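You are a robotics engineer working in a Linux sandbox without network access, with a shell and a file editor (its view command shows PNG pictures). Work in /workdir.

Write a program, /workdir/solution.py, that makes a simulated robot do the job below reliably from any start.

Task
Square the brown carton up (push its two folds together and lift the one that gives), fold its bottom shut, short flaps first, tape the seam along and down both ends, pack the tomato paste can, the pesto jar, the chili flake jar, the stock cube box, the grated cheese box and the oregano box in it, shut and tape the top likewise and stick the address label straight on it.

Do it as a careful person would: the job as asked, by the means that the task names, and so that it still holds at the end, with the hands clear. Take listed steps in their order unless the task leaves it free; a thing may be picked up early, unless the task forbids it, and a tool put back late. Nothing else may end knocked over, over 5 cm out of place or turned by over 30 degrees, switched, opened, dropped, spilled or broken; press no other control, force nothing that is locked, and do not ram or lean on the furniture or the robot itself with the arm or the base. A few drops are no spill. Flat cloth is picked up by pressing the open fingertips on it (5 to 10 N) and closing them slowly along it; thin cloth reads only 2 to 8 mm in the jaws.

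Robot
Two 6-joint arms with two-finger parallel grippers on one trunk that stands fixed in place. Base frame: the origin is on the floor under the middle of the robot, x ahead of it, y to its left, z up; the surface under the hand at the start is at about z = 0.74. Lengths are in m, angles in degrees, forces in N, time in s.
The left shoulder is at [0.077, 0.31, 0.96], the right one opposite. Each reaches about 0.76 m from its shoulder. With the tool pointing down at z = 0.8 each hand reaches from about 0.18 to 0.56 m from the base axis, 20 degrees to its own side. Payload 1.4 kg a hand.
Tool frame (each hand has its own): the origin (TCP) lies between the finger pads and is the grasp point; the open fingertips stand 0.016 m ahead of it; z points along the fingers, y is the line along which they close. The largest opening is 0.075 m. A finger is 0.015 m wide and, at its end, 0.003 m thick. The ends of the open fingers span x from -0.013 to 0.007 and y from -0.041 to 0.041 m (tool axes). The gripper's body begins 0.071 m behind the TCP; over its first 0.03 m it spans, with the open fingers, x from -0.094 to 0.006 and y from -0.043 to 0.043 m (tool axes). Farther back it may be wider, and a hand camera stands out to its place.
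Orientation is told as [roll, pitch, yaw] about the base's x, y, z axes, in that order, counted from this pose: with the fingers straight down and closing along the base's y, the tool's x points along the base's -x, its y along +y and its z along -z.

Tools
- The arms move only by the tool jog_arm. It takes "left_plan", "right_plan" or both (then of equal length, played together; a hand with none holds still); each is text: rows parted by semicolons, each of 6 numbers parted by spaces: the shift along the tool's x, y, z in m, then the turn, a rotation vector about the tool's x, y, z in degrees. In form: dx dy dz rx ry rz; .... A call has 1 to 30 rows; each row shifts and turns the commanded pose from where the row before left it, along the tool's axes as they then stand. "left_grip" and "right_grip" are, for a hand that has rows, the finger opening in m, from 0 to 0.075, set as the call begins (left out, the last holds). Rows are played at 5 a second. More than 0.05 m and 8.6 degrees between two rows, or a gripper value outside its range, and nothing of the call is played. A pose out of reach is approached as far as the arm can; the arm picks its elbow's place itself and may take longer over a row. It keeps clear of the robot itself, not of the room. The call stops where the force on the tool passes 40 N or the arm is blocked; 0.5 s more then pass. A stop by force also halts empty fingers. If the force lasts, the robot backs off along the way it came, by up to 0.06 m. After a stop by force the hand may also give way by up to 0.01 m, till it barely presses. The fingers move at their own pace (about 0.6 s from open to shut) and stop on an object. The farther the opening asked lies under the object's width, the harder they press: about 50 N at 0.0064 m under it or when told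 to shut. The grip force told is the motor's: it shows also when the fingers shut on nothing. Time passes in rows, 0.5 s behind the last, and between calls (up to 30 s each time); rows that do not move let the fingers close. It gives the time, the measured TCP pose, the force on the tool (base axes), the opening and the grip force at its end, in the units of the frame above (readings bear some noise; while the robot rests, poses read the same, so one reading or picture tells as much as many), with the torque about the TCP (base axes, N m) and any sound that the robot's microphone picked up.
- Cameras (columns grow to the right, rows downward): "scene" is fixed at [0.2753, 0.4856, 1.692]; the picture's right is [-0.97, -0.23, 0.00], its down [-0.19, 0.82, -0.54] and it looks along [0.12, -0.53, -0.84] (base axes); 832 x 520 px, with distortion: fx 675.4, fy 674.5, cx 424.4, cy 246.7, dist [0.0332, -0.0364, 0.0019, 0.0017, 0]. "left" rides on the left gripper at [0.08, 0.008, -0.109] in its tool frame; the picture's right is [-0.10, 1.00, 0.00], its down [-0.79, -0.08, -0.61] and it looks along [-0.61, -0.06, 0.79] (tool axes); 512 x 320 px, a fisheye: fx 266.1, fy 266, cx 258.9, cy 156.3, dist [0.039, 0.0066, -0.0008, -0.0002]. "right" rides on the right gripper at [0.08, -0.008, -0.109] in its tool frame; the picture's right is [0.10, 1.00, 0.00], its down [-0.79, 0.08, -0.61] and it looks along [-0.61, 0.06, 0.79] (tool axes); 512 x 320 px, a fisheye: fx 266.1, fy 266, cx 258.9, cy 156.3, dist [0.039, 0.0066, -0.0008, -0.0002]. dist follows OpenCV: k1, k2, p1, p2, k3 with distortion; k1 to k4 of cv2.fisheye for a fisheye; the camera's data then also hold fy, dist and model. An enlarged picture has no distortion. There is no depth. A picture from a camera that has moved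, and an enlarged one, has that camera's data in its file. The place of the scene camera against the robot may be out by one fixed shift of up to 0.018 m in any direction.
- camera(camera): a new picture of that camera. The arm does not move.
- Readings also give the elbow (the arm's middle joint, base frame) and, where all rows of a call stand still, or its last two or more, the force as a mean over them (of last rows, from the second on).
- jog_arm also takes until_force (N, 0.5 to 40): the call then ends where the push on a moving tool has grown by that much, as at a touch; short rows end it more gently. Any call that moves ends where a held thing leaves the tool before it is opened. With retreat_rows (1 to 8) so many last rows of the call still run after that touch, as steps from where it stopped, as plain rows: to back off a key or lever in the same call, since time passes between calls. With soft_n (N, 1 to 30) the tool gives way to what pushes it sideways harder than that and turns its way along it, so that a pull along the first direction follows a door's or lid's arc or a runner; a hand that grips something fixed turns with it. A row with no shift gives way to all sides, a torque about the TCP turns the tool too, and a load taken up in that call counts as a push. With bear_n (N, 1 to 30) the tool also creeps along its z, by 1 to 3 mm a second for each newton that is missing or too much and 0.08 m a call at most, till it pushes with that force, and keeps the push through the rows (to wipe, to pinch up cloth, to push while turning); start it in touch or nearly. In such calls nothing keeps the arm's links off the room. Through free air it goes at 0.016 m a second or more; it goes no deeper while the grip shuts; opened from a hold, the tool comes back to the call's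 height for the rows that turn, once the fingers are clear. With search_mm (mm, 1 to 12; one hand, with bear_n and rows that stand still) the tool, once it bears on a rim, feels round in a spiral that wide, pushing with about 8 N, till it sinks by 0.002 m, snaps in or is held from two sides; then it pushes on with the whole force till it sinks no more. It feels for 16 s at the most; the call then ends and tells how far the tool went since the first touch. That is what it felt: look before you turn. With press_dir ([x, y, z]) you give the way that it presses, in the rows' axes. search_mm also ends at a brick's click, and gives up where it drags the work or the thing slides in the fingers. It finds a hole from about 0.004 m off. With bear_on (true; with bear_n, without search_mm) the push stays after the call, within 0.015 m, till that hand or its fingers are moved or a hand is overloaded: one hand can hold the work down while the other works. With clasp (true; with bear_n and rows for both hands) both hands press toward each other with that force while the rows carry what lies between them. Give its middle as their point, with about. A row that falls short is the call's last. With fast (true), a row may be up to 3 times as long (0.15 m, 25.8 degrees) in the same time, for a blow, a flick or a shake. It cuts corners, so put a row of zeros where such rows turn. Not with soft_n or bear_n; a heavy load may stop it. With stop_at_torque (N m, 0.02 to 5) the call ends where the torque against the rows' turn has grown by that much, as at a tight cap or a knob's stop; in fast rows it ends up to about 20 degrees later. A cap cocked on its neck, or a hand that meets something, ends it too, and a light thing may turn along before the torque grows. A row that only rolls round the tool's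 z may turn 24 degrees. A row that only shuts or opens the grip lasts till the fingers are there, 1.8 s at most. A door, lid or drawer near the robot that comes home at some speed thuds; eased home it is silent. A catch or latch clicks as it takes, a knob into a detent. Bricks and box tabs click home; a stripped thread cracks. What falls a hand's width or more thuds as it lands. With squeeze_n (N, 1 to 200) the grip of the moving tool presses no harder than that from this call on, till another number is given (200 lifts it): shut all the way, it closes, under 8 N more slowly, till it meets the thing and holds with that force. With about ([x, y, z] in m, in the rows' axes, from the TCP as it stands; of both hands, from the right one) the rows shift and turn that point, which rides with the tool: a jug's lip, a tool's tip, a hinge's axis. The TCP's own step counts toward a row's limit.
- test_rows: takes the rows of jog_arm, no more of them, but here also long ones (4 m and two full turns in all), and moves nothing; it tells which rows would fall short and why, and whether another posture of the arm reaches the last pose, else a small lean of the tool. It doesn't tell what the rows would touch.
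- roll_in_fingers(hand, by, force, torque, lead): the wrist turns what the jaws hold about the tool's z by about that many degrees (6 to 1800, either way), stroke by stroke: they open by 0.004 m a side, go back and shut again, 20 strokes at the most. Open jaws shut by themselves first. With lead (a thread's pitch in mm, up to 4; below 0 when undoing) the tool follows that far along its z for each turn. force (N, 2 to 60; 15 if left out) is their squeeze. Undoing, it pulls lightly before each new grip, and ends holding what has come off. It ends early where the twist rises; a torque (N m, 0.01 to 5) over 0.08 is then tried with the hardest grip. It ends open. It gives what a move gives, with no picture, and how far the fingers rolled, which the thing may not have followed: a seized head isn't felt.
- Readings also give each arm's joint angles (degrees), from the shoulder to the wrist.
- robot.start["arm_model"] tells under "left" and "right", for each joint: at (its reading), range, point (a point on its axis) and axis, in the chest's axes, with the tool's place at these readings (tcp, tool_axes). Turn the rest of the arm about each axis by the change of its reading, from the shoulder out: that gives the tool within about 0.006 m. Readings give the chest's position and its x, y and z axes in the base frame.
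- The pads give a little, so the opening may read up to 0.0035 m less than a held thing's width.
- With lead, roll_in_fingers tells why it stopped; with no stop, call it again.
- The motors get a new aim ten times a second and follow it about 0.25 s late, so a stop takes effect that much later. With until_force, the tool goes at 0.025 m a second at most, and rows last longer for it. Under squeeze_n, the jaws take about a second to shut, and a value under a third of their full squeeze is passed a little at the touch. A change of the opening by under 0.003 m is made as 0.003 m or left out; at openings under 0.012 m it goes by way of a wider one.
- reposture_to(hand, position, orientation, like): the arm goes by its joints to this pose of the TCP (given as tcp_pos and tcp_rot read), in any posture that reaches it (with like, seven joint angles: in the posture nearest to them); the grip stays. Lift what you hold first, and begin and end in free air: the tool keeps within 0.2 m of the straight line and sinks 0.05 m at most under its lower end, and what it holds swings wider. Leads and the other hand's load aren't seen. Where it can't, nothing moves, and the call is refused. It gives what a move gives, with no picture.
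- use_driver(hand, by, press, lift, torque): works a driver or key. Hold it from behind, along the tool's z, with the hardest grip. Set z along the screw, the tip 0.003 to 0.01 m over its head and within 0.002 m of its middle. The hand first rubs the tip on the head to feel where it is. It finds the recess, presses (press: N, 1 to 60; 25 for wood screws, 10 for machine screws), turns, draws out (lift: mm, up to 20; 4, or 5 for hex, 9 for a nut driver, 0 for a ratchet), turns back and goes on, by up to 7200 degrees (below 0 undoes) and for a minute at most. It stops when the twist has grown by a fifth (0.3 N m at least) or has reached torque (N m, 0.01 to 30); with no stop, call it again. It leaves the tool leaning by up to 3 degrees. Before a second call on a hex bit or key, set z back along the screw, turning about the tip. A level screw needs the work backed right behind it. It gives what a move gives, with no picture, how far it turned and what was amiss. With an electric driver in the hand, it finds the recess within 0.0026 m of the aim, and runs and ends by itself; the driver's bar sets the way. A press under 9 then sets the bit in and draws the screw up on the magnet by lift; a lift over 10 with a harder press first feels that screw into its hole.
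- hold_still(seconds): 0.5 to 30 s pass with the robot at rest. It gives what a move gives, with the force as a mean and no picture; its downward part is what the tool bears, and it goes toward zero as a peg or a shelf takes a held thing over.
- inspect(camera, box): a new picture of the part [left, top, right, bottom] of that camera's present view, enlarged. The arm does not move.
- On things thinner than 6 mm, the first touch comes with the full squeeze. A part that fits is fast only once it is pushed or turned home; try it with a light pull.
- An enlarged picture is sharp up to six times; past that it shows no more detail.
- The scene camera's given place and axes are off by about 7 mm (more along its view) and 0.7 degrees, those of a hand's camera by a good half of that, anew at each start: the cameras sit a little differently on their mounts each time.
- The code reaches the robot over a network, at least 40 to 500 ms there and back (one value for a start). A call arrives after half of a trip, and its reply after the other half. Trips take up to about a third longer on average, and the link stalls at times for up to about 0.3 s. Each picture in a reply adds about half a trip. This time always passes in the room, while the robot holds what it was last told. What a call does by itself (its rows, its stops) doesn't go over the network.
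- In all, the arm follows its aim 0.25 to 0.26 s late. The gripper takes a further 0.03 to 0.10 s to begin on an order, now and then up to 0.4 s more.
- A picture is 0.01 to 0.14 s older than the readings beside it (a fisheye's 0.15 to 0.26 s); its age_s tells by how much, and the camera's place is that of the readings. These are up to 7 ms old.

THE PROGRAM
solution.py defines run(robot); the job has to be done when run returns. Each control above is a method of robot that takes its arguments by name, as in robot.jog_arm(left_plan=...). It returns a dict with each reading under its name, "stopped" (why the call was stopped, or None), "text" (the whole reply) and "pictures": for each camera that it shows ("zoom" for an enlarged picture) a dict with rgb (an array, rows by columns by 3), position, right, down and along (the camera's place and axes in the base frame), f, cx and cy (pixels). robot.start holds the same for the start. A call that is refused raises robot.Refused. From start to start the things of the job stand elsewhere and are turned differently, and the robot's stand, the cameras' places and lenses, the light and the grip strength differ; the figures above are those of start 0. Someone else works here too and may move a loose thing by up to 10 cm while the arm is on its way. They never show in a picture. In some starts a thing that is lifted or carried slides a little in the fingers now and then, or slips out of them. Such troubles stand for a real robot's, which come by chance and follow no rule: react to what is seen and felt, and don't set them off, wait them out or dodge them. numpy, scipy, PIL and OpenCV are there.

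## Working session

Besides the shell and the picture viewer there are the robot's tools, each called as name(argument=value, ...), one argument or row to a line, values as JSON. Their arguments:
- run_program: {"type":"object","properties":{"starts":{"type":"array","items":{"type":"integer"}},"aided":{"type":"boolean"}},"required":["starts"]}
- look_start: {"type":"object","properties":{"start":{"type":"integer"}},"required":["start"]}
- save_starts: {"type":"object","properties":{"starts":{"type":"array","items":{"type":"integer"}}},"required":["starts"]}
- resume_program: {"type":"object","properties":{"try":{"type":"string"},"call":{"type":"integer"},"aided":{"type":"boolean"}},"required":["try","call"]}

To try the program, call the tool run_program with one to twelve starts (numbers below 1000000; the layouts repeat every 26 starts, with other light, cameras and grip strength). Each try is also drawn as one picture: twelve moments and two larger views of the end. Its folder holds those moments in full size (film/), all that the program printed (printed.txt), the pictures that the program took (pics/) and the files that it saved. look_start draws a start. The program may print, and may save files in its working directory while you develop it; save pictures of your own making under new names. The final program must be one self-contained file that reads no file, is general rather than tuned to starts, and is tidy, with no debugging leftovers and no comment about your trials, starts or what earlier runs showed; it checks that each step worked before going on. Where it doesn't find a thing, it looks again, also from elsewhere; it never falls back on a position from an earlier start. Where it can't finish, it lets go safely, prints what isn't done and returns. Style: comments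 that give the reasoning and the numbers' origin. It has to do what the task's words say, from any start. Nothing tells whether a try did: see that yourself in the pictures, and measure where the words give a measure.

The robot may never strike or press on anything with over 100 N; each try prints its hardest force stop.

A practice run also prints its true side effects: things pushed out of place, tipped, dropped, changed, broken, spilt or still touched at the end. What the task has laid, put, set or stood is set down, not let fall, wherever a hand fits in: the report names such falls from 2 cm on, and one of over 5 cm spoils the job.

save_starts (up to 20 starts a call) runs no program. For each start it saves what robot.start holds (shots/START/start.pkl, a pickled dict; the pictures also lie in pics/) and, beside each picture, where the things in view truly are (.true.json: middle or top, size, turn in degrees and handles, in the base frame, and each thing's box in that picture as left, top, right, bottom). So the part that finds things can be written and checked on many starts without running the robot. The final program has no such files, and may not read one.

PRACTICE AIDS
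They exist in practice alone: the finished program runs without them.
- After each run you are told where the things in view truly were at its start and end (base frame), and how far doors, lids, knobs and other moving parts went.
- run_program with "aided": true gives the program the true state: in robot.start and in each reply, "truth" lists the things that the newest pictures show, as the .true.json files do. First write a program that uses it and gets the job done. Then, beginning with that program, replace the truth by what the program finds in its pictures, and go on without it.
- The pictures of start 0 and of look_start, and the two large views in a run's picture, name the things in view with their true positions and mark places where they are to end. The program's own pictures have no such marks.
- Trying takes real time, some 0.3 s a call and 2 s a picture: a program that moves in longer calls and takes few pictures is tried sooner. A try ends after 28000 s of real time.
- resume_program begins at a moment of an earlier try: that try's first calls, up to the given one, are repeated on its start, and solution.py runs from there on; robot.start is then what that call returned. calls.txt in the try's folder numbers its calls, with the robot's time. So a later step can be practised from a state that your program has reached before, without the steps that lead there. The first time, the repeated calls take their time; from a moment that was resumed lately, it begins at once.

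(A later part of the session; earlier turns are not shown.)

run_program(
  starts=[78,79,80,81,82,83,84,85,86,87],
  aided=true,
)

```text
start 78: the program ran to its end; ended at 1525 s after 697 calls; force stops 0; side effects: none; picture: runs/107_start78/film.png
truly, at the start (base frame, m): brown carton middle [0.395, -0.124, 0.742], turned -94.0 degrees; tomato paste can middle [0.365, 0.223, 0.78], turned -102.0 degrees; brown carton inside top [0.35, -0.121, 0.828], turned -94.0 degrees; pesto jar middle [0.462, 0.211, 0.782], turned -97.0 degrees; chili flake jar middle [0.56, 0.2, 0.784], turned -92.0 degrees; stock cube box middle [0.353, 0.123, 0.764], turned -98.0 degrees; grated cheese box middle [0.451, 0.112, 0.778], turned -93.0 degrees; oregano box middle [0.548, 0.1, 0.774], turned -99.0 degrees; address label middle [0.52, -0.493, 0.815], turned -86.0 degrees; brown carton back bottom flap middle [0.291, -0.288, 0.752], turned to 0.0 degrees (shut 90.0, open 0.0); brown carton back wall middle [0.385, -0.293, 0.752], turned to 178.0 degrees (shut 90.0, open 0.0); brown carton front bottom flap middle [0.301, -0.118, 0.742], turned to 0.0 degrees (shut 90.0, open 0.0); brown carton left bottom flap middle [0.307, -0.083, 0.749], turned to 0.0 degrees (shut 90.0, open 0.0); brown carton left wall middle [0.397, -0.089, 0.749], turned to 2.0 degrees (shut 90.0, open 0.0); brown carton back top flap middle [0.478, -0.299, 0.752], turned to 0.0 degrees (shut 90.0, open 0.0); brown carton front top flap middle [0.489, -0.129, 0.742], turned to 0.0 degrees (shut 90.0, open 0.0)
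truly, at the end (base frame, m): brown carton middle [0.57, -0.115, 0.792], turned -89.0 degrees; address label middle [0.442, -0.115, 0.845], turned 1.0 degrees; red tape gun middle [0.378, -0.603, 0.778], turned 89.0 degrees; brown carton right top flap middle [0.485, -0.194, 0.839], turned to 89.8 degrees (shut 90.0, open 0.0); brown carton right wall middle [0.485, -0.237, 0.792], turned to 90.6 degrees (shut 90.0, open 0.0); packing board middle [0.377, -0.604, 0.744], turned -90.0 degrees; label feeder middle [0.546, -0.491, 0.777], turned -86.0 degrees; brown carton back top flap middle [0.44, -0.115, 0.843], turned to 90.0 degrees (shut 90.0, open 0.0); brown carton back wall middle [0.396, -0.116, 0.792], turned to 89.4 degrees (shut 90.0, open 0.0); brown carton front top flap middle [0.527, -0.116, 0.843], turned to 90.0 degrees (shut 90.0, open 0.0); goods board middle [0.456, 0.162, 0.744], turned -97.0 degrees; blue t-shirt middle [0.648, 0.404, 0.784], its own corners (two of the hem, then the upper outer ends) [[0.759, 0.408, 0.743], [0.645, 0.405, 0.741], [0.748, 0.475, 0.741], [0.723, 0.345, 0.741]], the middle of its top edge [0.525, 0.436, 0.743], 12% lying open
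truly, parts that move: brown carton back bottom flap turns from 90 (shut) to 0 (open) degrees: 0 at the start, 0 to 90.3 on the way, 90 at the end; brown carton back wall turns from 90 (shut) to 0 (open) degrees: 178 at the start, 45 to 178 on the way, 89.4 at the end; brown carton front bottom flap turns from 90 (shut) to 0 (open) degrees: 0 at the start, 0 to 90.3 on the way, 90 at the end; brown carton left bottom flap turns from 90 (shut) to 0 (open) degrees: 0 at the start, -0.5 to 146.9 on the way, 89.7 at the end; brown carton left wall turns from 90 (shut) to 0 (open) degrees: 2 at the start, 2 to 135.1 on the way, 90.6 at the end; brown carton back top flap turns from 90 (shut) to 0 (open) degrees: 0 at the start, 0 to 90.3 on the way, 90 at the end; brown carton front top flap turns from 90 (shut) to 0 (open) degrees: 0 at the start, 0 to 90.3 on the way, 90 at the end; brown carton left top flap turns from 90 (shut) to 0 (open) degrees: 0 at the start, 0 to 106.6 on the way, 89.8 at the end

start 79: the program ran to its end; ended at 1573 s after 801 calls; force stops 0; side effects: none; picture: runs/107_start79/film.png
truly, at the start (base frame, m): brown carton middle [0.462, -0.07, 0.742], turned -83.0 degrees; tomato paste can middle [0.405, 0.257, 0.78], turned -90.0 degrees; brown carton inside top [0.418, -0.075, 0.828], turned -83.0 degrees; pesto jar middle [0.502, 0.265, 0.782], turned -85.0 degrees; chili flake jar middle [0.6, 0.273, 0.784], turned -80.0 degrees; stock cube box middle [0.413, 0.157, 0.764], turned -86.0 degrees; grated cheese box middle [0.511, 0.165, 0.778], turned -81.0 degrees; oregano box middle [0.609, 0.174, 0.774], turned -87.0 degrees; address label middle [0.623, -0.432, 0.815], turned -55.0 degrees; brown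 carton left bottom flap middle [0.368, -0.045, 0.749], turned to 0.0 degrees (shut 90.0, open 0.0); brown carton front bottom flap middle [0.369, -0.081, 0.742], turned to 0.0 degrees (shut 90.0, open 0.0); brown carton left wall middle [0.458, -0.035, 0.749], turned to 2.0 degrees (shut 90.0, open 0.0); brown carton back bottom flap middle [0.389, -0.249, 0.752], turned to 0.0 degrees (shut 90.0, open 0.0); brown carton back wall middle [0.482, -0.238, 0.752], turned to 178.0 degrees (shut 90.0, open 0.0); brown carton left top flap middle [0.547, -0.024, 0.749], turned to 0.0 degrees (shut 90.0, open 0.0); brown carton front top flap middle [0.555, -0.058, 0.742], turned to 0.0 degrees (shut 90.0, open 0.0)
truly, at the end (base frame, m): brown carton middle [0.606, -0.064, 0.792], turned -75.0 degrees; address label middle [0.481, -0.096, 0.845], turned 15.0 degrees; red tape gun middle [0.436, -0.59, 0.778], turned 101.0 degrees; packing board middle [0.435, -0.586, 0.744], turned -78.0 degrees; brown carton right top flap middle [0.541, -0.164, 0.839], turned to 89.8 degrees (shut 90.0, open 0.0); brown carton right wall middle [0.553, -0.206, 0.792], turned to 88.8 degrees (shut 90.0, open 0.0); brown carton back top flap middle [0.48, -0.101, 0.843], turned to 90.1 degrees (shut 90.0, open 0.0); goods board middle [0.507, 0.215, 0.744], turned -85.0 degrees; brown carton back wall middle [0.439, -0.111, 0.792], turned to 91.2 degrees (shut 90.0, open 0.0); label feeder middle [0.644, -0.417, 0.777], turned -55.0 degrees
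truly, parts that move: brown carton left bottom flap turns from 90 (shut) to 0 (open) degrees: 0 at the start, -0.8 to 147.1 on the way, 89.7 at the end; brown carton front bottom flap turns from 90 (shut) to 0 (open) degrees: 0 at the start, 0 to 90.3 on the way, 90 at the end; brown carton left wall turns from 90 (shut) to 0 (open) degrees: 2 at the start, 2 to 135 on the way, 88.8 at the end; brown carton back bottom flap turns from 90 (shut) to 0 (open) degrees: 0 at the start, 0 to 90.3 on the way, 90 at the end; brown carton back wall turns from 90 (shut) to 0 (open) degrees: 178 at the start, 45 to 178 on the way, 91.2 at the end; brown carton left top flap turns from 90 (shut) to 0 (open) degrees: 0 at the start, -1.5 to 106.6 on the way, 89.8 at the end; brown carton front top flap turns from 90 (shut) to 0 (open) degrees: 0 at the start, 0 to 90.3 on the way, 90.1 at the end; brown carton right bottom flap turns from 90 (shut) to 0 (open) degrees: -0 at the start, -0.9 to 146.8 on the way, 89.7 at the end

start 80: the program ran to its end; ended at 1695 s after 805 calls; force stops 0; side effects: none; picture: runs/107_start80/film.png
truly, at the start (base frame, m): brown carton middle [0.483, -0.139, 0.742], turned -103.0 degrees; tomato paste can middle [0.68, 0.115, 0.78], turned 79.0 degrees; brown carton inside top [0.439, -0.129, 0.828], turned -103.0 degrees; pesto jar middle [0.583, 0.125, 0.782], turned 84.0 degrees; chili flake jar middle [0.485, 0.134, 0.784], turned 89.0 degrees; stock cube box middle [0.69, 0.215, 0.764], turned 83.0 degrees; grated cheese box middle [0.592, 0.224, 0.778], turned 88.0 degrees; oregano box middle [0.495, 0.234, 0.774], turned 82.0 degrees; address label middle [0.614, -0.492, 0.815], turned -85.0 degrees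; brown carton front bottom flap middle [0.391, -0.118, 0.742], turned to 0.0 degrees (shut 90.0, open 0.0); brown carton left bottom flap middle [0.403, -0.085, 0.749], turned to 0.0 degrees (shut 90.0, open 0.0); brown carton back bottom flap middle [0.354, -0.284, 0.752], turned to 0.0 degrees (shut 90.0, open 0.0); brown carton right bottom flap middle [0.35, -0.319, 0.745], turned to -0.0 degrees (shut 90.0, open 0.0); brown carton left wall middle [0.491, -0.104, 0.749], turned to 2.0 degrees (shut 90.0, open 0.0); brown carton back wall middle [0.446, -0.304, 0.752], turned to 178.0 degrees (shut 90.0, open 0.0); brown carton left top flap middle [0.578, -0.124, 0.749], turned to 0.0 degrees (shut 90.0, open 0.0)
truly, at the end (base frame, m): brown carton middle [0.596, -0.079, 0.792], turned -79.0 degrees; address label middle [0.471, -0.104, 0.845], turned 11.0 degrees; red tape gun middle [0.449, -0.626, 0.778], turned 96.0 degrees; packing board middle [0.443, -0.626, 0.744], turned -84.0 degrees; brown carton right top flap middle [0.525, -0.174, 0.839], turned to 89.8 degrees (shut 90.0, open 0.0); brown carton right wall middle [0.534, -0.217, 0.792], turned to 88.6 degrees (shut 90.0, open 0.0); brown carton back top flap middle [0.469, -0.107, 0.843], turned to 90.1 degrees (shut 90.0, open 0.0); brown carton back wall middle [0.426, -0.115, 0.792], turned to 91.4 degrees (shut 90.0, open 0.0)
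truly, parts that move: brown carton front bottom flap turns from 90 (shut) to 0 (open) degrees: 0 at the start, 0 to 90.3 on the way, 90 at the end; brown carton left bottom flap turns from 90 (shut) to 0 (open) degrees: 0 at the start, -1.2 to 148 on the way, 89.7 at the end; brown carton back bottom flap turns from 90 (shut) to 0 (open) degrees: 0 at the start, 0 to 90.3 on the way, 90 at the end; brown carton right bottom flap turns from 90 (shut) to 0 (open) degrees: -0 at the start, -0 to 145.6 on the way, 89.7 at the end; brown carton left wall turns from 90 (shut) to 0 (open) degrees: 2 at the start, 2 to 135 on the way, 88.6 at the end; brown carton back wall turns from 90 (shut) to 0 (open) degrees: 178 at the start, 45 to 178 on the way, 91.4 at the end; brown carton left top flap turns from 90 (shut) to 0 (open) degrees: 0 at the start, 0 to 106.6 on the way, 89.8 at the end; brown carton back top flap turns from 90 (shut) to 0 (open) degrees: 0 at the start, 0 to 90.3 on the way, 90.1 at the end

start 81: the program ran to its end; ended at 1316 s after 702 calls; force stops 1, the hardest at 48 N; side effects: parcel gun is still touched; picture: runs/107_start81/film.png
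truly, at the start (base frame, m): brown carton middle [0.511, 0.081, 0.742], turned -99.0 degrees; tomato paste can middle [0.445, 0.433, 0.78], turned -94.0 degrees; brown carton inside top [0.467, 0.088, 0.828], turned -99.0 degrees; pesto jar middle [0.543, 0.434, 0.782], turned -89.0 degrees; chili flake jar middle [0.641, 0.436, 0.784], turned -84.0 degrees; stock cube box middle [0.447, 0.333, 0.764], turned -90.0 degrees; grated cheese box middle [0.545, 0.334, 0.778], turned -85.0 degrees; oregano box middle [0.643, 0.336, 0.774], turned -91.0 degrees; address label middle [0.62, -0.287, 0.815], turned -73.0 degrees; brown carton back bottom flap middle [0.391, -0.072, 0.752], turned to 0.0 degrees (shut 90.0, open 0.0); brown carton front bottom flap middle [0.418, 0.095, 0.742], turned to 0.0 degrees (shut 90.0, open 0.0); brown carton left bottom flap middle [0.427, 0.13, 0.749], turned to 0.0 degrees (shut 90.0, open 0.0); brown carton back wall middle [0.484, -0.087, 0.752], turned to 178.0 degrees (shut 90.0, open 0.0); goods board middle [0.544, 0.384, 0.744], turned -89.0 degrees; brown carton left wall middle [0.516, 0.115, 0.749], turned to 2.0 degrees (shut 90.0, open 0.0); brown carton back top flap middle [0.576, -0.102, 0.752], turned to 0.0 degrees (shut 90.0, open 0.0)
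truly, at the end (base frame, m): brown carton middle [0.57, 0.002, 0.792], turned -71.0 degrees; stock cube box middle [0.539, -0.083, 0.762], turned -61.0 degrees; address label middle [0.62, -0.287, 0.815], turned -73.0 degrees; red tape gun middle [0.405, 0.219, 0.898], turned -70.0 degrees; brown carton back top flap middle [0.447, -0.04, 0.843], turned to 89.9 degrees (shut 90.0, open 0.0); brown carton left top flap middle [0.463, 0.049, 0.839], turned to 89.7 degrees (shut 90.0, open 0.0); brown carton left wall middle [0.449, 0.09, 0.792], turned to 89.9 degrees (shut 90.0, open 0.0); brown carton back wall middle [0.406, -0.054, 0.792], turned to 90.1 degrees (shut 90.0, open 0.0); brown carton front top flap middle [0.529, -0.012, 0.843], turned to 89.9 degrees (shut 90.0, open 0.0); brown carton right top flap middle [0.513, -0.1, 0.839], turned to 89.7 degrees (shut 90.0, open 0.0); goods board middle [0.544, 0.384, 0.744], turned -89.0 degrees; brown carton right wall middle [0.527, -0.141, 0.792], turned to 89.9 degrees (shut 90.0, open 0.0); label feeder middle [0.645, -0.279, 0.777], turned -73.0 degrees
truly, parts that move: brown carton back bottom flap turns from 90 (shut) to 0 (open) degrees: 0 at the start, 0 to 90.3 on the way, 90 at the end; brown carton front bottom flap turns from 90 (shut) to 0 (open) degrees: 0 at the start, 0 to 90.3 on the way, 90 at the end; brown carton left bottom flap turns from 90 (shut) to 0 (open) degrees: 0 at the start, -1.7 to 144.2 on the way, 89.7 at the end; brown carton back wall turns from 90 (shut) to 0 (open) degrees: 178 at the start, 45 to 178 on the way, 90.1 at the end; brown carton left wall turns from 90 (shut) to 0 (open) degrees: 2 at the start, 2 to 135 on the way, 89.9 at the end; brown carton back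 top flap turns from 90 (shut) to 0 (open) degrees: 0 at the start, 0 to 90.3 on the way, 89.9 at the end; brown carton left top flap turns from 90 (shut) to 0 (open) degrees: 0 at the start, 0 to 106.6 on the way, 89.7 at the end; brown carton front top flap turns from 90 (shut) to 0 (open) degrees: 0 at the start, 0 to 90.3 on the way, 89.9 at the end

start 82: the program ran to its end; ended at 2026 s after 971 calls; force stops 0; side effects: none; picture: runs/107_start82/film.png
truly, at the start (base frame, m): tomato paste can middle [0.588, 0.262, 0.78], turned 90.0 degrees; brown carton inside top [0.445, 0.06, 0.828], turned -90.0 degrees; pesto jar middle [0.49, 0.254, 0.782], turned 95.0 degrees; chili flake jar middle [0.392, 0.246, 0.784], turned 100.0 degrees; stock cube box middle [0.58, 0.362, 0.764], turned 94.0 degrees; grated cheese box middle [0.482, 0.354, 0.778], turned 99.0 degrees; oregano box middle [0.384, 0.346, 0.774], turned 93.0 degrees; address label middle [0.604, -0.345, 0.815], turned -90.0 degrees; brown carton back bottom flap middle [0.396, -0.11, 0.752], turned to 0.0 degrees (shut 90.0, open 0.0); brown carton right bottom flap middle [0.4, -0.145, 0.745], turned to -0.0 degrees (shut 90.0, open 0.0); brown carton front bottom flap middle [0.396, 0.06, 0.742], turned to 0.0 degrees (shut 90.0, open 0.0); goods board middle [0.486, 0.304, 0.744], turned 95.0 degrees; brown carton left bottom flap middle [0.4, 0.095, 0.749], turned to 0.0 degrees (shut 90.0, open 0.0); brown carton back wall middle [0.49, -0.11, 0.752], turned to 178.0 degrees (shut 90.0, open 0.0); brown carton right wall middle [0.49, -0.145, 0.745], turned to 2.0 degrees (shut 90.0, open 0.0); brown carton left wall middle [0.49, 0.095, 0.749], turned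 to 2.0 degrees (shut 90.0, open 0.0)
truly, at the end (base frame, m): brown carton middle [0.579, -0.116, 0.792], turned -86.0 degrees; address label middle [0.451, -0.123, 0.845], turned 3.0 degrees; red tape gun middle [0.427, -0.438, 0.778], turned 88.0 degrees; packing board middle [0.42, -0.435, 0.744], turned -90.0 degrees; brown carton right top flap middle [0.498, -0.2, 0.839], turned to 89.8 degrees (shut 90.0, open 0.0); brown carton right wall middle [0.501, -0.243, 0.792], turned to 90.2 degrees (shut 90.0, open 0.0); goods board middle [0.486, 0.304, 0.744], turned 95.0 degrees; brown carton back top flap middle [0.449, -0.124, 0.843], turned to 90.0 degrees (shut 90.0, open 0.0); brown carton back wall middle [0.406, -0.127, 0.792], turned to 89.8 degrees (shut 90.0, open 0.0); brown carton front top flap middle [0.536, -0.119, 0.843], turned to 90.0 degrees (shut 90.0, open 0.0); label feeder middle [0.63, -0.345, 0.777], turned -90.0 degrees
truly, parts that move: brown carton back bottom flap turns from 90 (shut) to 0 (open) degrees: 0 at the start, 0 to 90.3 on the way, 90 at the end; brown carton right bottom flap turns from 90 (shut) to 0 (open) degrees: -0 at the start, -0.8 to 147.9 on the way, 89.7 at the end; brown carton front bottom flap turns from 90 (shut) to 0 (open) degrees: 0 at the start, 0 to 90.3 on the way, 90 at the end; brown carton left bottom flap turns from 90 (shut) to 0 (open) degrees: 0 at the start, -1.5 to 145.1 on the way, 89.7 at the end; brown carton back wall turns from 90 (shut) to 0 (open) degrees: 178 at the start, 45 to 178 on the way, 89.8 at the end; brown carton right wall turns from 90 (shut) to 0 (open) degrees: 2 at the start, 2 to 135 on the way, 90.2 at the end; brown carton left wall turns from 90 (shut) to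 0 (open) degrees: 2 at the start, 2 to 135 on the way, 90.2 at the end; brown carton left top flap turns from 90 (shut) to 0 (open) degrees: 0 at the start, -0.5 to 106.6 on the way, 89.8 at the end

start 83: the program ran to its end; ended at 1790 s after 778 calls; force stops 0; side effects: none; picture: runs/107_start83/film.png
truly, at the start (base frame, m): brown carton middle [0.4, -0.092, 0.742], turned -62.0 degrees; tomato paste can middle [0.358, 0.211, 0.78], turned -83.0 degrees; brown carton inside top [0.361, -0.114, 0.828], turned -62.0 degrees; pesto jar middle [0.454, 0.231, 0.782], turned -78.0 degrees; chili flake jar middle [0.55, 0.251, 0.784], turned -73.0 degrees; stock cube box middle [0.378, 0.113, 0.764], turned -79.0 degrees; grated cheese box middle [0.474, 0.133, 0.778], turned -74.0 degrees; oregano box middle [0.57, 0.153, 0.774], turned -80.0 degrees; address label middle [0.512, -0.505, 0.815], turned -97.0 degrees; brown carton left bottom flap middle [0.304, -0.104, 0.749], turned to 0.0 degrees (shut 90.0, open 0.0); brown carton front bottom flap middle [0.317, -0.137, 0.742], turned to 0.0 degrees (shut 90.0, open 0.0); brown carton left wall middle [0.383, -0.061, 0.749], turned to 2.0 degrees (shut 90.0, open 0.0); brown carton back bottom flap middle [0.398, -0.286, 0.752], turned to 0.0 degrees (shut 90.0, open 0.0); brown carton back wall middle [0.481, -0.242, 0.752], turned to 178.0 degrees (shut 90.0, open 0.0); brown carton left top flap middle [0.462, -0.018, 0.749], turned to 0.0 degrees (shut 90.0, open 0.0); brown carton right bottom flap middle [0.419, -0.315, 0.745], turned to -0.0 degrees (shut 90.0, open 0.0)
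truly, at the end (base frame, m): brown carton middle [0.576, -0.113, 0.792], turned -88.0 degrees; address label middle [0.448, -0.119, 0.845], turned 2.0 degrees; red tape gun middle [0.357, -0.636, 0.778], turned 88.0 degrees; brown carton right top flap middle [0.491, -0.198, 0.839], turned to 89.8 degrees (shut 90.0, open 0.0); brown carton right wall middle [0.494, -0.241, 0.792], turned to 87.8 degrees (shut 90.0, open 0.0); label feeder middle [0.537, -0.508, 0.777], turned -97.0 degrees; packing board middle [0.355, -0.628, 0.744], turned -92.0 degrees; brown carton back top flap middle [0.446, -0.124, 0.843], turned to 90.1 degrees (shut 90.0, open 0.0); brown carton back wall middle [0.403, -0.126, 0.792], turned to 92.2 degrees (shut 90.0, open 0.0); goods board middle [0.464, 0.182, 0.744], turned -78.0 degrees; brown carton front top flap middle [0.533, -0.114, 0.843], turned to 90.1 degrees (shut 90.0, open 0.0); blue t-shirt middle [0.647, 0.405, 0.784], its own corners (two of the hem, then the upper outer ends) [[0.759, 0.408, 0.743], [0.645, 0.405, 0.741], [0.747, 0.476, 0.741], [0.723, 0.345, 0.741]], the middle of its top edge [0.524, 0.436, 0.743], 12% lying open
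truly, parts that move: brown carton left bottom flap turns from 90 (shut) to 0 (open) degrees: 0 at the start, 0 to 147.1 on the way, 89.7 at the end; brown carton front bottom flap turns from 90 (shut) to 0 (open) degrees: 0 at the start, -0.9 to 90.3 on the way, 90 at the end; brown carton left wall turns from 90 (shut) to 0 (open) degrees: 2 at the start, 2 to 135 on the way, 87.8 at the end; brown carton back bottom flap turns from 90 (shut) to 0 (open) degrees: 0 at the start, -1.2 to 90.3 on the way, 90 at the end; brown carton back wall turns from 90 (shut) to 0 (open) degrees: 178 at the start, 45 to 178 on the way, 92.2 at the end; brown carton left top flap turns from 90 (shut) to 0 (open) degrees: 0 at the start, 0 to 106.6 on the way, 89.8 at the end; brown carton right bottom flap turns from 90 (shut) to 0 (open) degrees: -0 at the start, -2.8 to 146.3 on the way, 89.7 at the end; brown carton right wall turns from 90 (shut) to 0 (open) degrees: 2 at the start, 2 to 135.1 on the way, 87.8 at the end

start 84: the program ran to its end; ended at 1451 s after 672 calls; force stops 0; side effects: none; picture: runs/107_start84/film.png
truly, at the start (base frame, m): brown carton middle [0.431, 0.081, 0.742], turned -86.0 degrees; tomato paste can middle [0.504, 0.274, 0.78], turned 80.0 degrees; brown carton inside top [0.387, 0.078, 0.828], turned -86.0 degrees; pesto jar middle [0.406, 0.282, 0.782], turned 85.0 degrees; chili flake jar middle [0.308, 0.289, 0.784], turned 90.0 degrees; stock cube box middle [0.512, 0.373, 0.764], turned 84.0 degrees; grated cheese box middle [0.414, 0.381, 0.778], turned 89.0 degrees; oregano box middle [0.316, 0.389, 0.774], turned 83.0 degrees; address label middle [0.564, -0.337, 0.815], turned -95.0 degrees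; brown carton back bottom flap middle [0.349, -0.095, 0.752], turned to 0.0 degrees (shut 90.0, open 0.0); brown carton front bottom flap middle [0.338, 0.074, 0.742], turned to 0.0 degrees (shut 90.0, open 0.0); goods board middle [0.41, 0.331, 0.744], turned 85.0 degrees; brown carton left bottom flap middle [0.339, 0.11, 0.749], turned to 0.0 degrees (shut 90.0, open 0.0); brown carton back wall middle [0.443, -0.089, 0.752], turned to 178.0 degrees (shut 90.0, open 0.0); brown carton left wall middle [0.429, 0.116, 0.749], turned to 2.0 degrees (shut 90.0, open 0.0); brown carton left top flap middle [0.519, 0.122, 0.749], turned to 0.0 degrees (shut 90.0, open 0.0)
truly, at the end (base frame, m): brown carton middle [0.617, -0.029, 0.792], turned -73.0 degrees; address label middle [0.497, -0.067, 0.845], turned 17.0 degrees; red tape gun middle [0.395, -0.489, 0.778], turned 75.0 degrees; packing board middle [0.39, -0.485, 0.744], turned -104.0 degrees; goods board middle [0.41, 0.331, 0.744], turned 85.0 degrees; label feeder middle [0.59, -0.34, 0.777], turned -95.0 degrees; brown carton right top flap middle [0.557, -0.128, 0.839], turned to 89.8 degrees (shut 90.0, open 0.0)
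truly, parts that move: brown carton back bottom flap turns from 90 (shut) to 0 (open) degrees: 0 at the start, -3.7 to 90.3 on the way, 90 at the end; brown carton front bottom flap turns from 90 (shut) to 0 (open) degrees: 0 at the start, -4.3 to 90.3 on the way, 90 at the end; brown carton left bottom flap turns from 90 (shut) to 0 (open) degrees: 0 at the start, -0.5 to 147.7 on the way, 89.7 at the end; brown carton back wall turns from 90 (shut) to 0 (open) degrees: 178 at the start, 45 to 178 on the way, 89.5 at the end; brown carton left wall turns from 90 (shut) to 0 (open) degrees: 2 at the start, 2 to 135 on the way, 90.5 at the end; brown carton left top flap turns from 90 (shut) to 0 (open) degrees: 0 at the start, -0.9 to 106.6 on the way, 89.8 at the end; brown carton right bottom flap turns from 90 (shut) to 0 (open) degrees: -0 at the start, -0.7 to 144.9 on the way, 89.7 at the end; brown carton front top flap turns from 90 (shut) to 0 (open) degrees: 0 at the start, 0 to 90.3 on the way, 90.1 at the end

start 85: the program ran to its end; ended at 1600 s after 759 calls; force stops 0; side effects: none; picture: runs/107_start85/film.png
truly, at the start (base frame, m): brown carton middle [0.451, -0.115, 0.742], turned -85.0 degrees; tomato paste can middle [0.545, 0.136, 0.78], turned 83.0 degrees; brown carton inside top [0.407, -0.119, 0.828], turned -85.0 degrees; pesto jar middle [0.447, 0.14, 0.782], turned 88.0 degrees; chili flake jar middle [0.349, 0.143, 0.784], turned 93.0 degrees; stock cube box middle [0.548, 0.236, 0.764], turned 87.0 degrees; grated cheese box middle [0.45, 0.24, 0.778], turned 92.0 degrees; oregano box middle [0.352, 0.243, 0.774], turned 86.0 degrees; address label middle [0.608, -0.493, 0.815], turned -89.0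 degrees; brown carton front bottom flap middle [0.357, -0.123, 0.742], turned to 0.0 degrees (shut 90.0, open 0.0); brown carton left bottom flap middle [0.358, -0.088, 0.749], turned to 0.0 degrees (shut 90.0, open 0.0); brown carton back bottom flap middle [0.373, -0.293, 0.752], turned to 0.0 degrees (shut 90.0, open 0.0); brown carton left wall middle [0.448, -0.08, 0.749], turned to 2.0 degrees (shut 90.0, open 0.0); brown carton right bottom flap middle [0.38, -0.327, 0.745], turned to -0.0 degrees (shut 90.0, open 0.0); brown carton back wall middle [0.467, -0.284, 0.752], turned to 178.0 degrees (shut 90.0, open 0.0); brown carton right wall middle [0.47, -0.319, 0.745], turned to 2.0 degrees (shut 90.0, open 0.0)
truly, at the end (base frame, m): brown carton middle [0.578, -0.109, 0.792], turned -87.0 degrees; address label middle [0.452, -0.116, 0.845], turned 4.0 degrees; red tape gun middle [0.401, -0.629, 0.778], turned 90.0 degrees; brown carton right top flap middle [0.495, -0.196, 0.839], turned to 89.8 degrees (shut 90.0, open 0.0); brown carton right wall middle [0.499, -0.239, 0.792], turned to 87.8 degrees (shut 90.0, open 0.0); packing board middle [0.403, -0.628, 0.744], turned -90.0 degrees; brown carton back top flap middle [0.448, -0.123, 0.843], turned to 90.0 degrees (shut 90.0, open 0.0); brown carton back wall middle [0.405, -0.125, 0.792], turned to 92.2 degrees (shut 90.0, open 0.0); goods board middle [0.448, 0.19, 0.744], turned 88.0 degrees; blue t-shirt middle [0.647, 0.405, 0.785], its own corners (two of the hem, then the upper outer ends) [[0.759, 0.408, 0.743], [0.645, 0.405, 0.741], [0.747, 0.476, 0.741], [0.723, 0.345, 0.741]], the middle of its top edge [0.524, 0.436, 0.743], 12% lying open; brown carton front top flap middle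 [0.535, -0.112, 0.843], turned to 90.1 degrees (shut 90.0, open 0.0); label feeder middle [0.634, -0.492, 0.777], turned -89.0 degrees
truly, parts that move: brown carton front bottom flap turns from 90 (shut) to 0 (open) degrees: 0 at the start, 0 to 90.3 on the way, 90 at the end; brown carton left bottom flap turns from 90 (shut) to 0 (open) degrees: 0 at the start, -0.8 to 147.9 on the way, 89.7 at the end; brown carton back bottom flap turns from 90 (shut) to 0 (open) degrees: 0 at the start, 0 to 90.3 on the way, 90 at the end; brown carton left wall turns from 90 (shut) to 0 (open) degrees: 2 at the start, 2 to 135.1 on the way, 87.8 at the end; brown carton right bottom flap turns from 90 (shut) to 0 (open) degrees: -0 at the start, -0 to 147.6 on the way, 89.7 at the end; brown carton back wall turns from 90 (shut) to 0 (open) degrees: 178 at the start, 45 to 178 on the way, 92.2 at the end; brown carton right wall turns from 90 (shut) to 0 (open) degrees: 2 at the start, 2 to 135.1 on the way, 87.8 at the end; brown carton left top flap turns from 90 (shut) to 0 (open) degrees: 0 at the start, -1.7 to 106.6 on the way, 89.8 at the end

start 86: the program ran to its end; ended at 1342 s after 693 calls; force stops 0; side effects: none; picture: runs/107_start86/film.png
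truly, at the start (base frame, m): brown carton middle [0.49, -0.107, 0.742], turned -98.0 degrees; tomato paste can middle [0.621, 0.135, 0.78], turned 86.0 degrees; brown carton inside top [0.446, -0.101, 0.828], turned -98.0 degrees; pesto jar middle [0.523, 0.133, 0.782], turned 91.0 degrees; chili flake jar middle [0.425, 0.131, 0.784], turned 96.0 degrees; stock cube box middle [0.618, 0.235, 0.764], turned 90.0 degrees; grated cheese box middle [0.52, 0.233, 0.778], turned 95.0 degrees; oregano box middle [0.422, 0.231, 0.774], turned 89.0 degrees; address label middle [0.568, -0.47, 0.815], turned -89.0 degrees; brown carton front bottom flap middle [0.397, -0.094, 0.742], turned to 0.0 degrees (shut 90.0, open 0.0); brown carton left bottom flap middle [0.406, -0.06, 0.749], turned to 0.0 degrees (shut 90.0, open 0.0); brown carton back bottom flap middle [0.374, -0.263, 0.752], turned to 0.0 degrees (shut 90.0, open 0.0); brown carton right bottom flap middle [0.374, -0.298, 0.745], turned to -0.0 degrees (shut 90.0, open 0.0); brown carton left wall middle [0.495, -0.072, 0.749], turned to 2.0 degrees (shut 90.0, open 0.0); brown carton back wall middle [0.467, -0.275, 0.752], turned to 178.0 degrees (shut 90.0, open 0.0); brown carton right wall middle [0.463, -0.31, 0.745], turned to 2.0 degrees (shut 90.0, open 0.0)
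truly, at the end (base frame, m): brown carton middle [0.607, -0.071, 0.792], turned -73.0 degrees; address label middle [0.485, -0.105, 0.845], turned 16.0 degrees; red tape gun middle [0.42, -0.617, 0.778], turned 89.0 degrees; packing board middle [0.417, -0.613, 0.744], turned -90.0 degrees; label feeder middle [0.594, -0.469, 0.777], turned -89.0 degrees; brown carton right top flap middle [0.547, -0.17, 0.839], turned to 89.8 degrees (shut 90.0, open 0.0); brown carton back top flap middle [0.481, -0.107, 0.843], turned to 90.1 degrees (shut 90.0, open 0.0); brown carton back wall middle [0.44, -0.119, 0.792], turned to 89.0 degrees (shut 90.0, open 0.0); brown carton right wall middle [0.559, -0.212, 0.792], turned to 91.0 degrees (shut 90.0, open 0.0)
truly, parts that move: brown carton front bottom flap turns from 90 (shut) to 0 (open) degrees: 0 at the start, 0 to 90.3 on the way, 90 at the end; brown carton left bottom flap turns from 90 (shut) to 0 (open) degrees: 0 at the start, -0.7 to 148.7 on the way, 89.7 at the end; brown carton back bottom flap turns from 90 (shut) to 0 (open) degrees: 0 at the start, 0 to 90.3 on the way, 90 at the end; brown carton right bottom flap turns from 90 (shut) to 0 (open) degrees: -0 at the start, -0 to 143.4 on the way, 89.7 at the end; brown carton left wall turns from 90 (shut) to 0 (open) degrees: 2 at the start, 2 to 100.3 on the way, 91 at the end; brown carton back wall turns from 90 (shut) to 0 (open) degrees: 178 at the start, 45 to 178 on the way, 89 at the end; brown carton right wall turns from 90 (shut) to 0 (open) degrees: 2 at the start, 2 to 135.1 on the way, 91 at the end; brown carton left top flap turns from 90 (shut) to 0 (open) degrees: 0 at the start, 0 to 106.6 on the way, 89.8 at the end

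start 87: the program ran to its end; ended at 1273 s after 662 calls; force stops 0; side effects: none; picture: runs/107_start87/film.png
truly, at the start (base frame, m): brown carton middle [0.481, -0.006, 0.742], turned -71.0 degrees; tomato paste can middle [0.365, 0.324, 0.78], turned -99.0 degrees; brown carton inside top [0.439, -0.02, 0.828], turned -71.0 degrees; pesto jar middle [0.463, 0.316, 0.782], turned -94.0 degrees; chili flake jar middle [0.56, 0.309, 0.784], turned -89.0 degrees; stock cube box middle [0.357, 0.224, 0.764], turned -95.0 degrees; grated cheese box middle [0.455, 0.217, 0.778], turned -90.0 degrees; oregano box middle [0.553, 0.209, 0.774], turned -96.0 degrees; address label middle [0.573, -0.378, 0.815], turned -72.0 degrees; brown carton left bottom flap middle [0.384, -0.002, 0.749], turned to 0.0 degrees (shut 90.0, open 0.0); brown carton front bottom flap middle [0.392, -0.036, 0.742], turned to 0.0 degrees (shut 90.0, open 0.0); goods board middle [0.459, 0.267, 0.744], turned -94.0 degrees; brown carton left wall middle [0.47, 0.028, 0.749], turned to 2.0 degrees (shut 90.0, open 0.0); brown carton back bottom flap middle [0.447, -0.197, 0.752], turned to 0.0 degrees (shut 90.0, open 0.0); brown carton right bottom flap middle [0.462, -0.229, 0.745], turned to -0.0 degrees (shut 90.0, open 0.0); brown carton left top flap middle [0.555, 0.057, 0.749], turned to 0.0 degrees (shut 90.0, open 0.0)
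truly, at the end (base frame, m): brown carton middle [0.585, -0.101, 0.792], turned -87.0 degrees; address label middle [0.456, -0.109, 0.845], turned 4.0 degrees; red tape gun middle [0.391, -0.481, 0.778], turned 74.0 degrees; packing board middle [0.389, -0.479, 0.744], turned -105.0 degrees; brown carton right top flap middle [0.502, -0.187, 0.839], turned to 89.8 degrees (shut 90.0, open 0.0); goods board middle [0.459, 0.267, 0.744], turned -94.0 degrees; brown carton right wall middle [0.505, -0.23, 0.792], turned to 88.4 degrees (shut 90.0, open 0.0); brown carton back top flap middle [0.455, -0.113, 0.843], turned to 90.1 degrees (shut 90.0, open 0.0); label feeder middle [0.596, -0.374, 0.777], turned -69.0 degrees; brown carton back wall middle [0.411, -0.116, 0.792], turned to 91.6 degrees (shut 90.0, open 0.0); blue t-shirt middle [0.647, 0.505, 0.784], its own corners (two of the hem, then the upper outer ends) [[0.759, 0.508, 0.743], [0.645, 0.505, 0.741], [0.747, 0.576, 0.741], [0.723, 0.445, 0.741]], the middle of its top edge [0.524, 0.536, 0.743], 12% lying open
truly, parts that move: brown carton left bottom flap turns from 90 (shut) to 0 (open) degrees: 0 at the start, -1.1 to 147.9 on the way, 89.7 at the end; brown carton front bottom flap turns from 90 (shut) to 0 (open) degrees: 0 at the start, 0 to 90.3 on the way, 90 at the end; brown carton left wall turns from 90 (shut) to 0 (open) degrees: 2 at the start, 2 to 135 on the way, 88.4 at the end; brown carton back bottom flap turns from 90 (shut) to 0 (open) degrees: 0 at the start, 0 to 90.3 on the way, 90 at the end; brown carton right bottom flap turns from 90 (shut) to 0 (open) degrees: -0 at the start, -0 to 144.4 on the way, 89.7 at the end; brown carton left top flap turns from 90 (shut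) to 0 (open) degrees: 0 at the start, -0.7 to 106.6 on the way, 89.8 at the end; brown carton front top flap turns from 90 (shut) to 0 (open) degrees: 0 at the start, 0 to 90.3 on the way, 90.1 at the end; brown carton back wall turns from 90 (shut) to 0 (open) degrees: 178 at the start, 45 to 178 on the way, 91.6 at the end
```

```bash
cd /workdir && ./an.py 107 12
```

```text
#78 L0 END t1520 skew 0
#79 L1 END t1568 skew 0
   s13 @396 oregano box is no longer where it was 
   s14 @460 stopped in row 5 (left hand): held thing left tool; commanded pose is now measur 
   s14 @512 stopped in row 10 (left hand): held thing left tool; commanded pose is now measu 
   s17 661 LOOK87 118,118 k3 526,-87,15 sh89 T/53,87,51,88 | TRUE k3 522,-87,15 sh89 T/53,88,52,88 t0 
#80 L2 END t1690 skew 0
   s9 @350 stock cube box is no longer where it was 
#81 L3 stopped s17 t1148 
   s16 @514 stopped in row 2 (left hand): force on tool passed its limit at 48 N (readings a 
   s16 551 LOOK71 65,-64 k3 384,-49,16 sh90 T/11,75,5,67 | TRUE k3 381,-49,15 sh90 T/12,78,2,78 t0 x2
   s17 @610 right hand cannot reach  x8
   s17 @610 GAVE UP tape top 
#82 L4 END t2021 skew 0
   s0 @0 flat carton cannot be made out x2
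   s9 @491 fingers did not close on stock cube box x2
   s9 @534 stock cube box is not to be seen x2
   s9 @598 left hand out of reach, approached as far as arm can 
   s15 770 LOOK66 108,32 k3 346,49,8 sh90 T/0,63,2,66 | TRUE k3 342,47,7 sh90 T/1,64,1,65 t0 
   s16 785 LOOK65 90,90 k3 418,-33,17 sh90 T/0,62,2,66 | TRUE k3 413,-36,17 sh90 T/0,63,1,64 t0 
   s17 848 LOOK80 97,-76 k3 497,-119,5 sh90 T/53,87,53,89 | TRUE k3 492,-121,4 sh90 T/52,88,52,88 t0 
   s18 966 LOOK83 78 k3 498,-120,4 sh90 T/T | TRUE k3 493,-121,4 sh90 T/T t0 
#83 L5 END t1784 skew 0
   s1 @61 stopped in row 11 (left hand): arm was blocked (hand on something outside); comm x2
   s13 @456 oregano box is no longer where it was 
#84 L6 END t1447 skew 0
   s5 174 LOOK89 153,-18 k1 450,-127,31 sh91 52,87,53,90/-1,-0,1,-0 | TRUE k1 445,-127,31 sh90 53,90,53,88/-1,0,1,-0 t0 
   s8 301 LOOK84 70,30,-39 k3 331,61,-0 sh90 T/0,2,1,-0 | TRUE k3 327,57,-0 sh90 T/1,-0,1,0 t0 
   s14 @420 fingers did not close on chili flake jar 
   s15 482 LOOK79 110,58 k3 331,57,-0 sh90 T/1,65,0,64 | TRUE k3 327,57,-0 sh90 T/1,64,1,65 t0 
   s16 494 LOOK83 100,92 k3 424,-33,14 sh90 T/-0,64,0,64 | TRUE k3 419,-35,14 sh90 T/1,63,1,65 t0 x2
   s17 549 LOOK88 146,146 k3 538,-53,17 sh90 T/53,84,50,89 | TRUE k3 533,-53,17 sh90 T/53,88,51,88 t0 
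   s17 626 LOOK87 80,14 k3 539,-53,17 sh91 T/T | TRUE k3 534,-53,17 sh90 T/T t0 
#85 L7 END t1595 skew 0
   s14 @452 stopped in row 6 (left hand): held thing left tool; commanded pose is now measur 
#86 L8 END t1338 skew 0
#87 L9 END t1269 skew 2
   s17 539 LOOK88 116,116 k3 502,-107,3 sh88 T/53,91,49,89 | TRUE k3 497,-108,3 sh88 T/52,89,52,89 t0 
```

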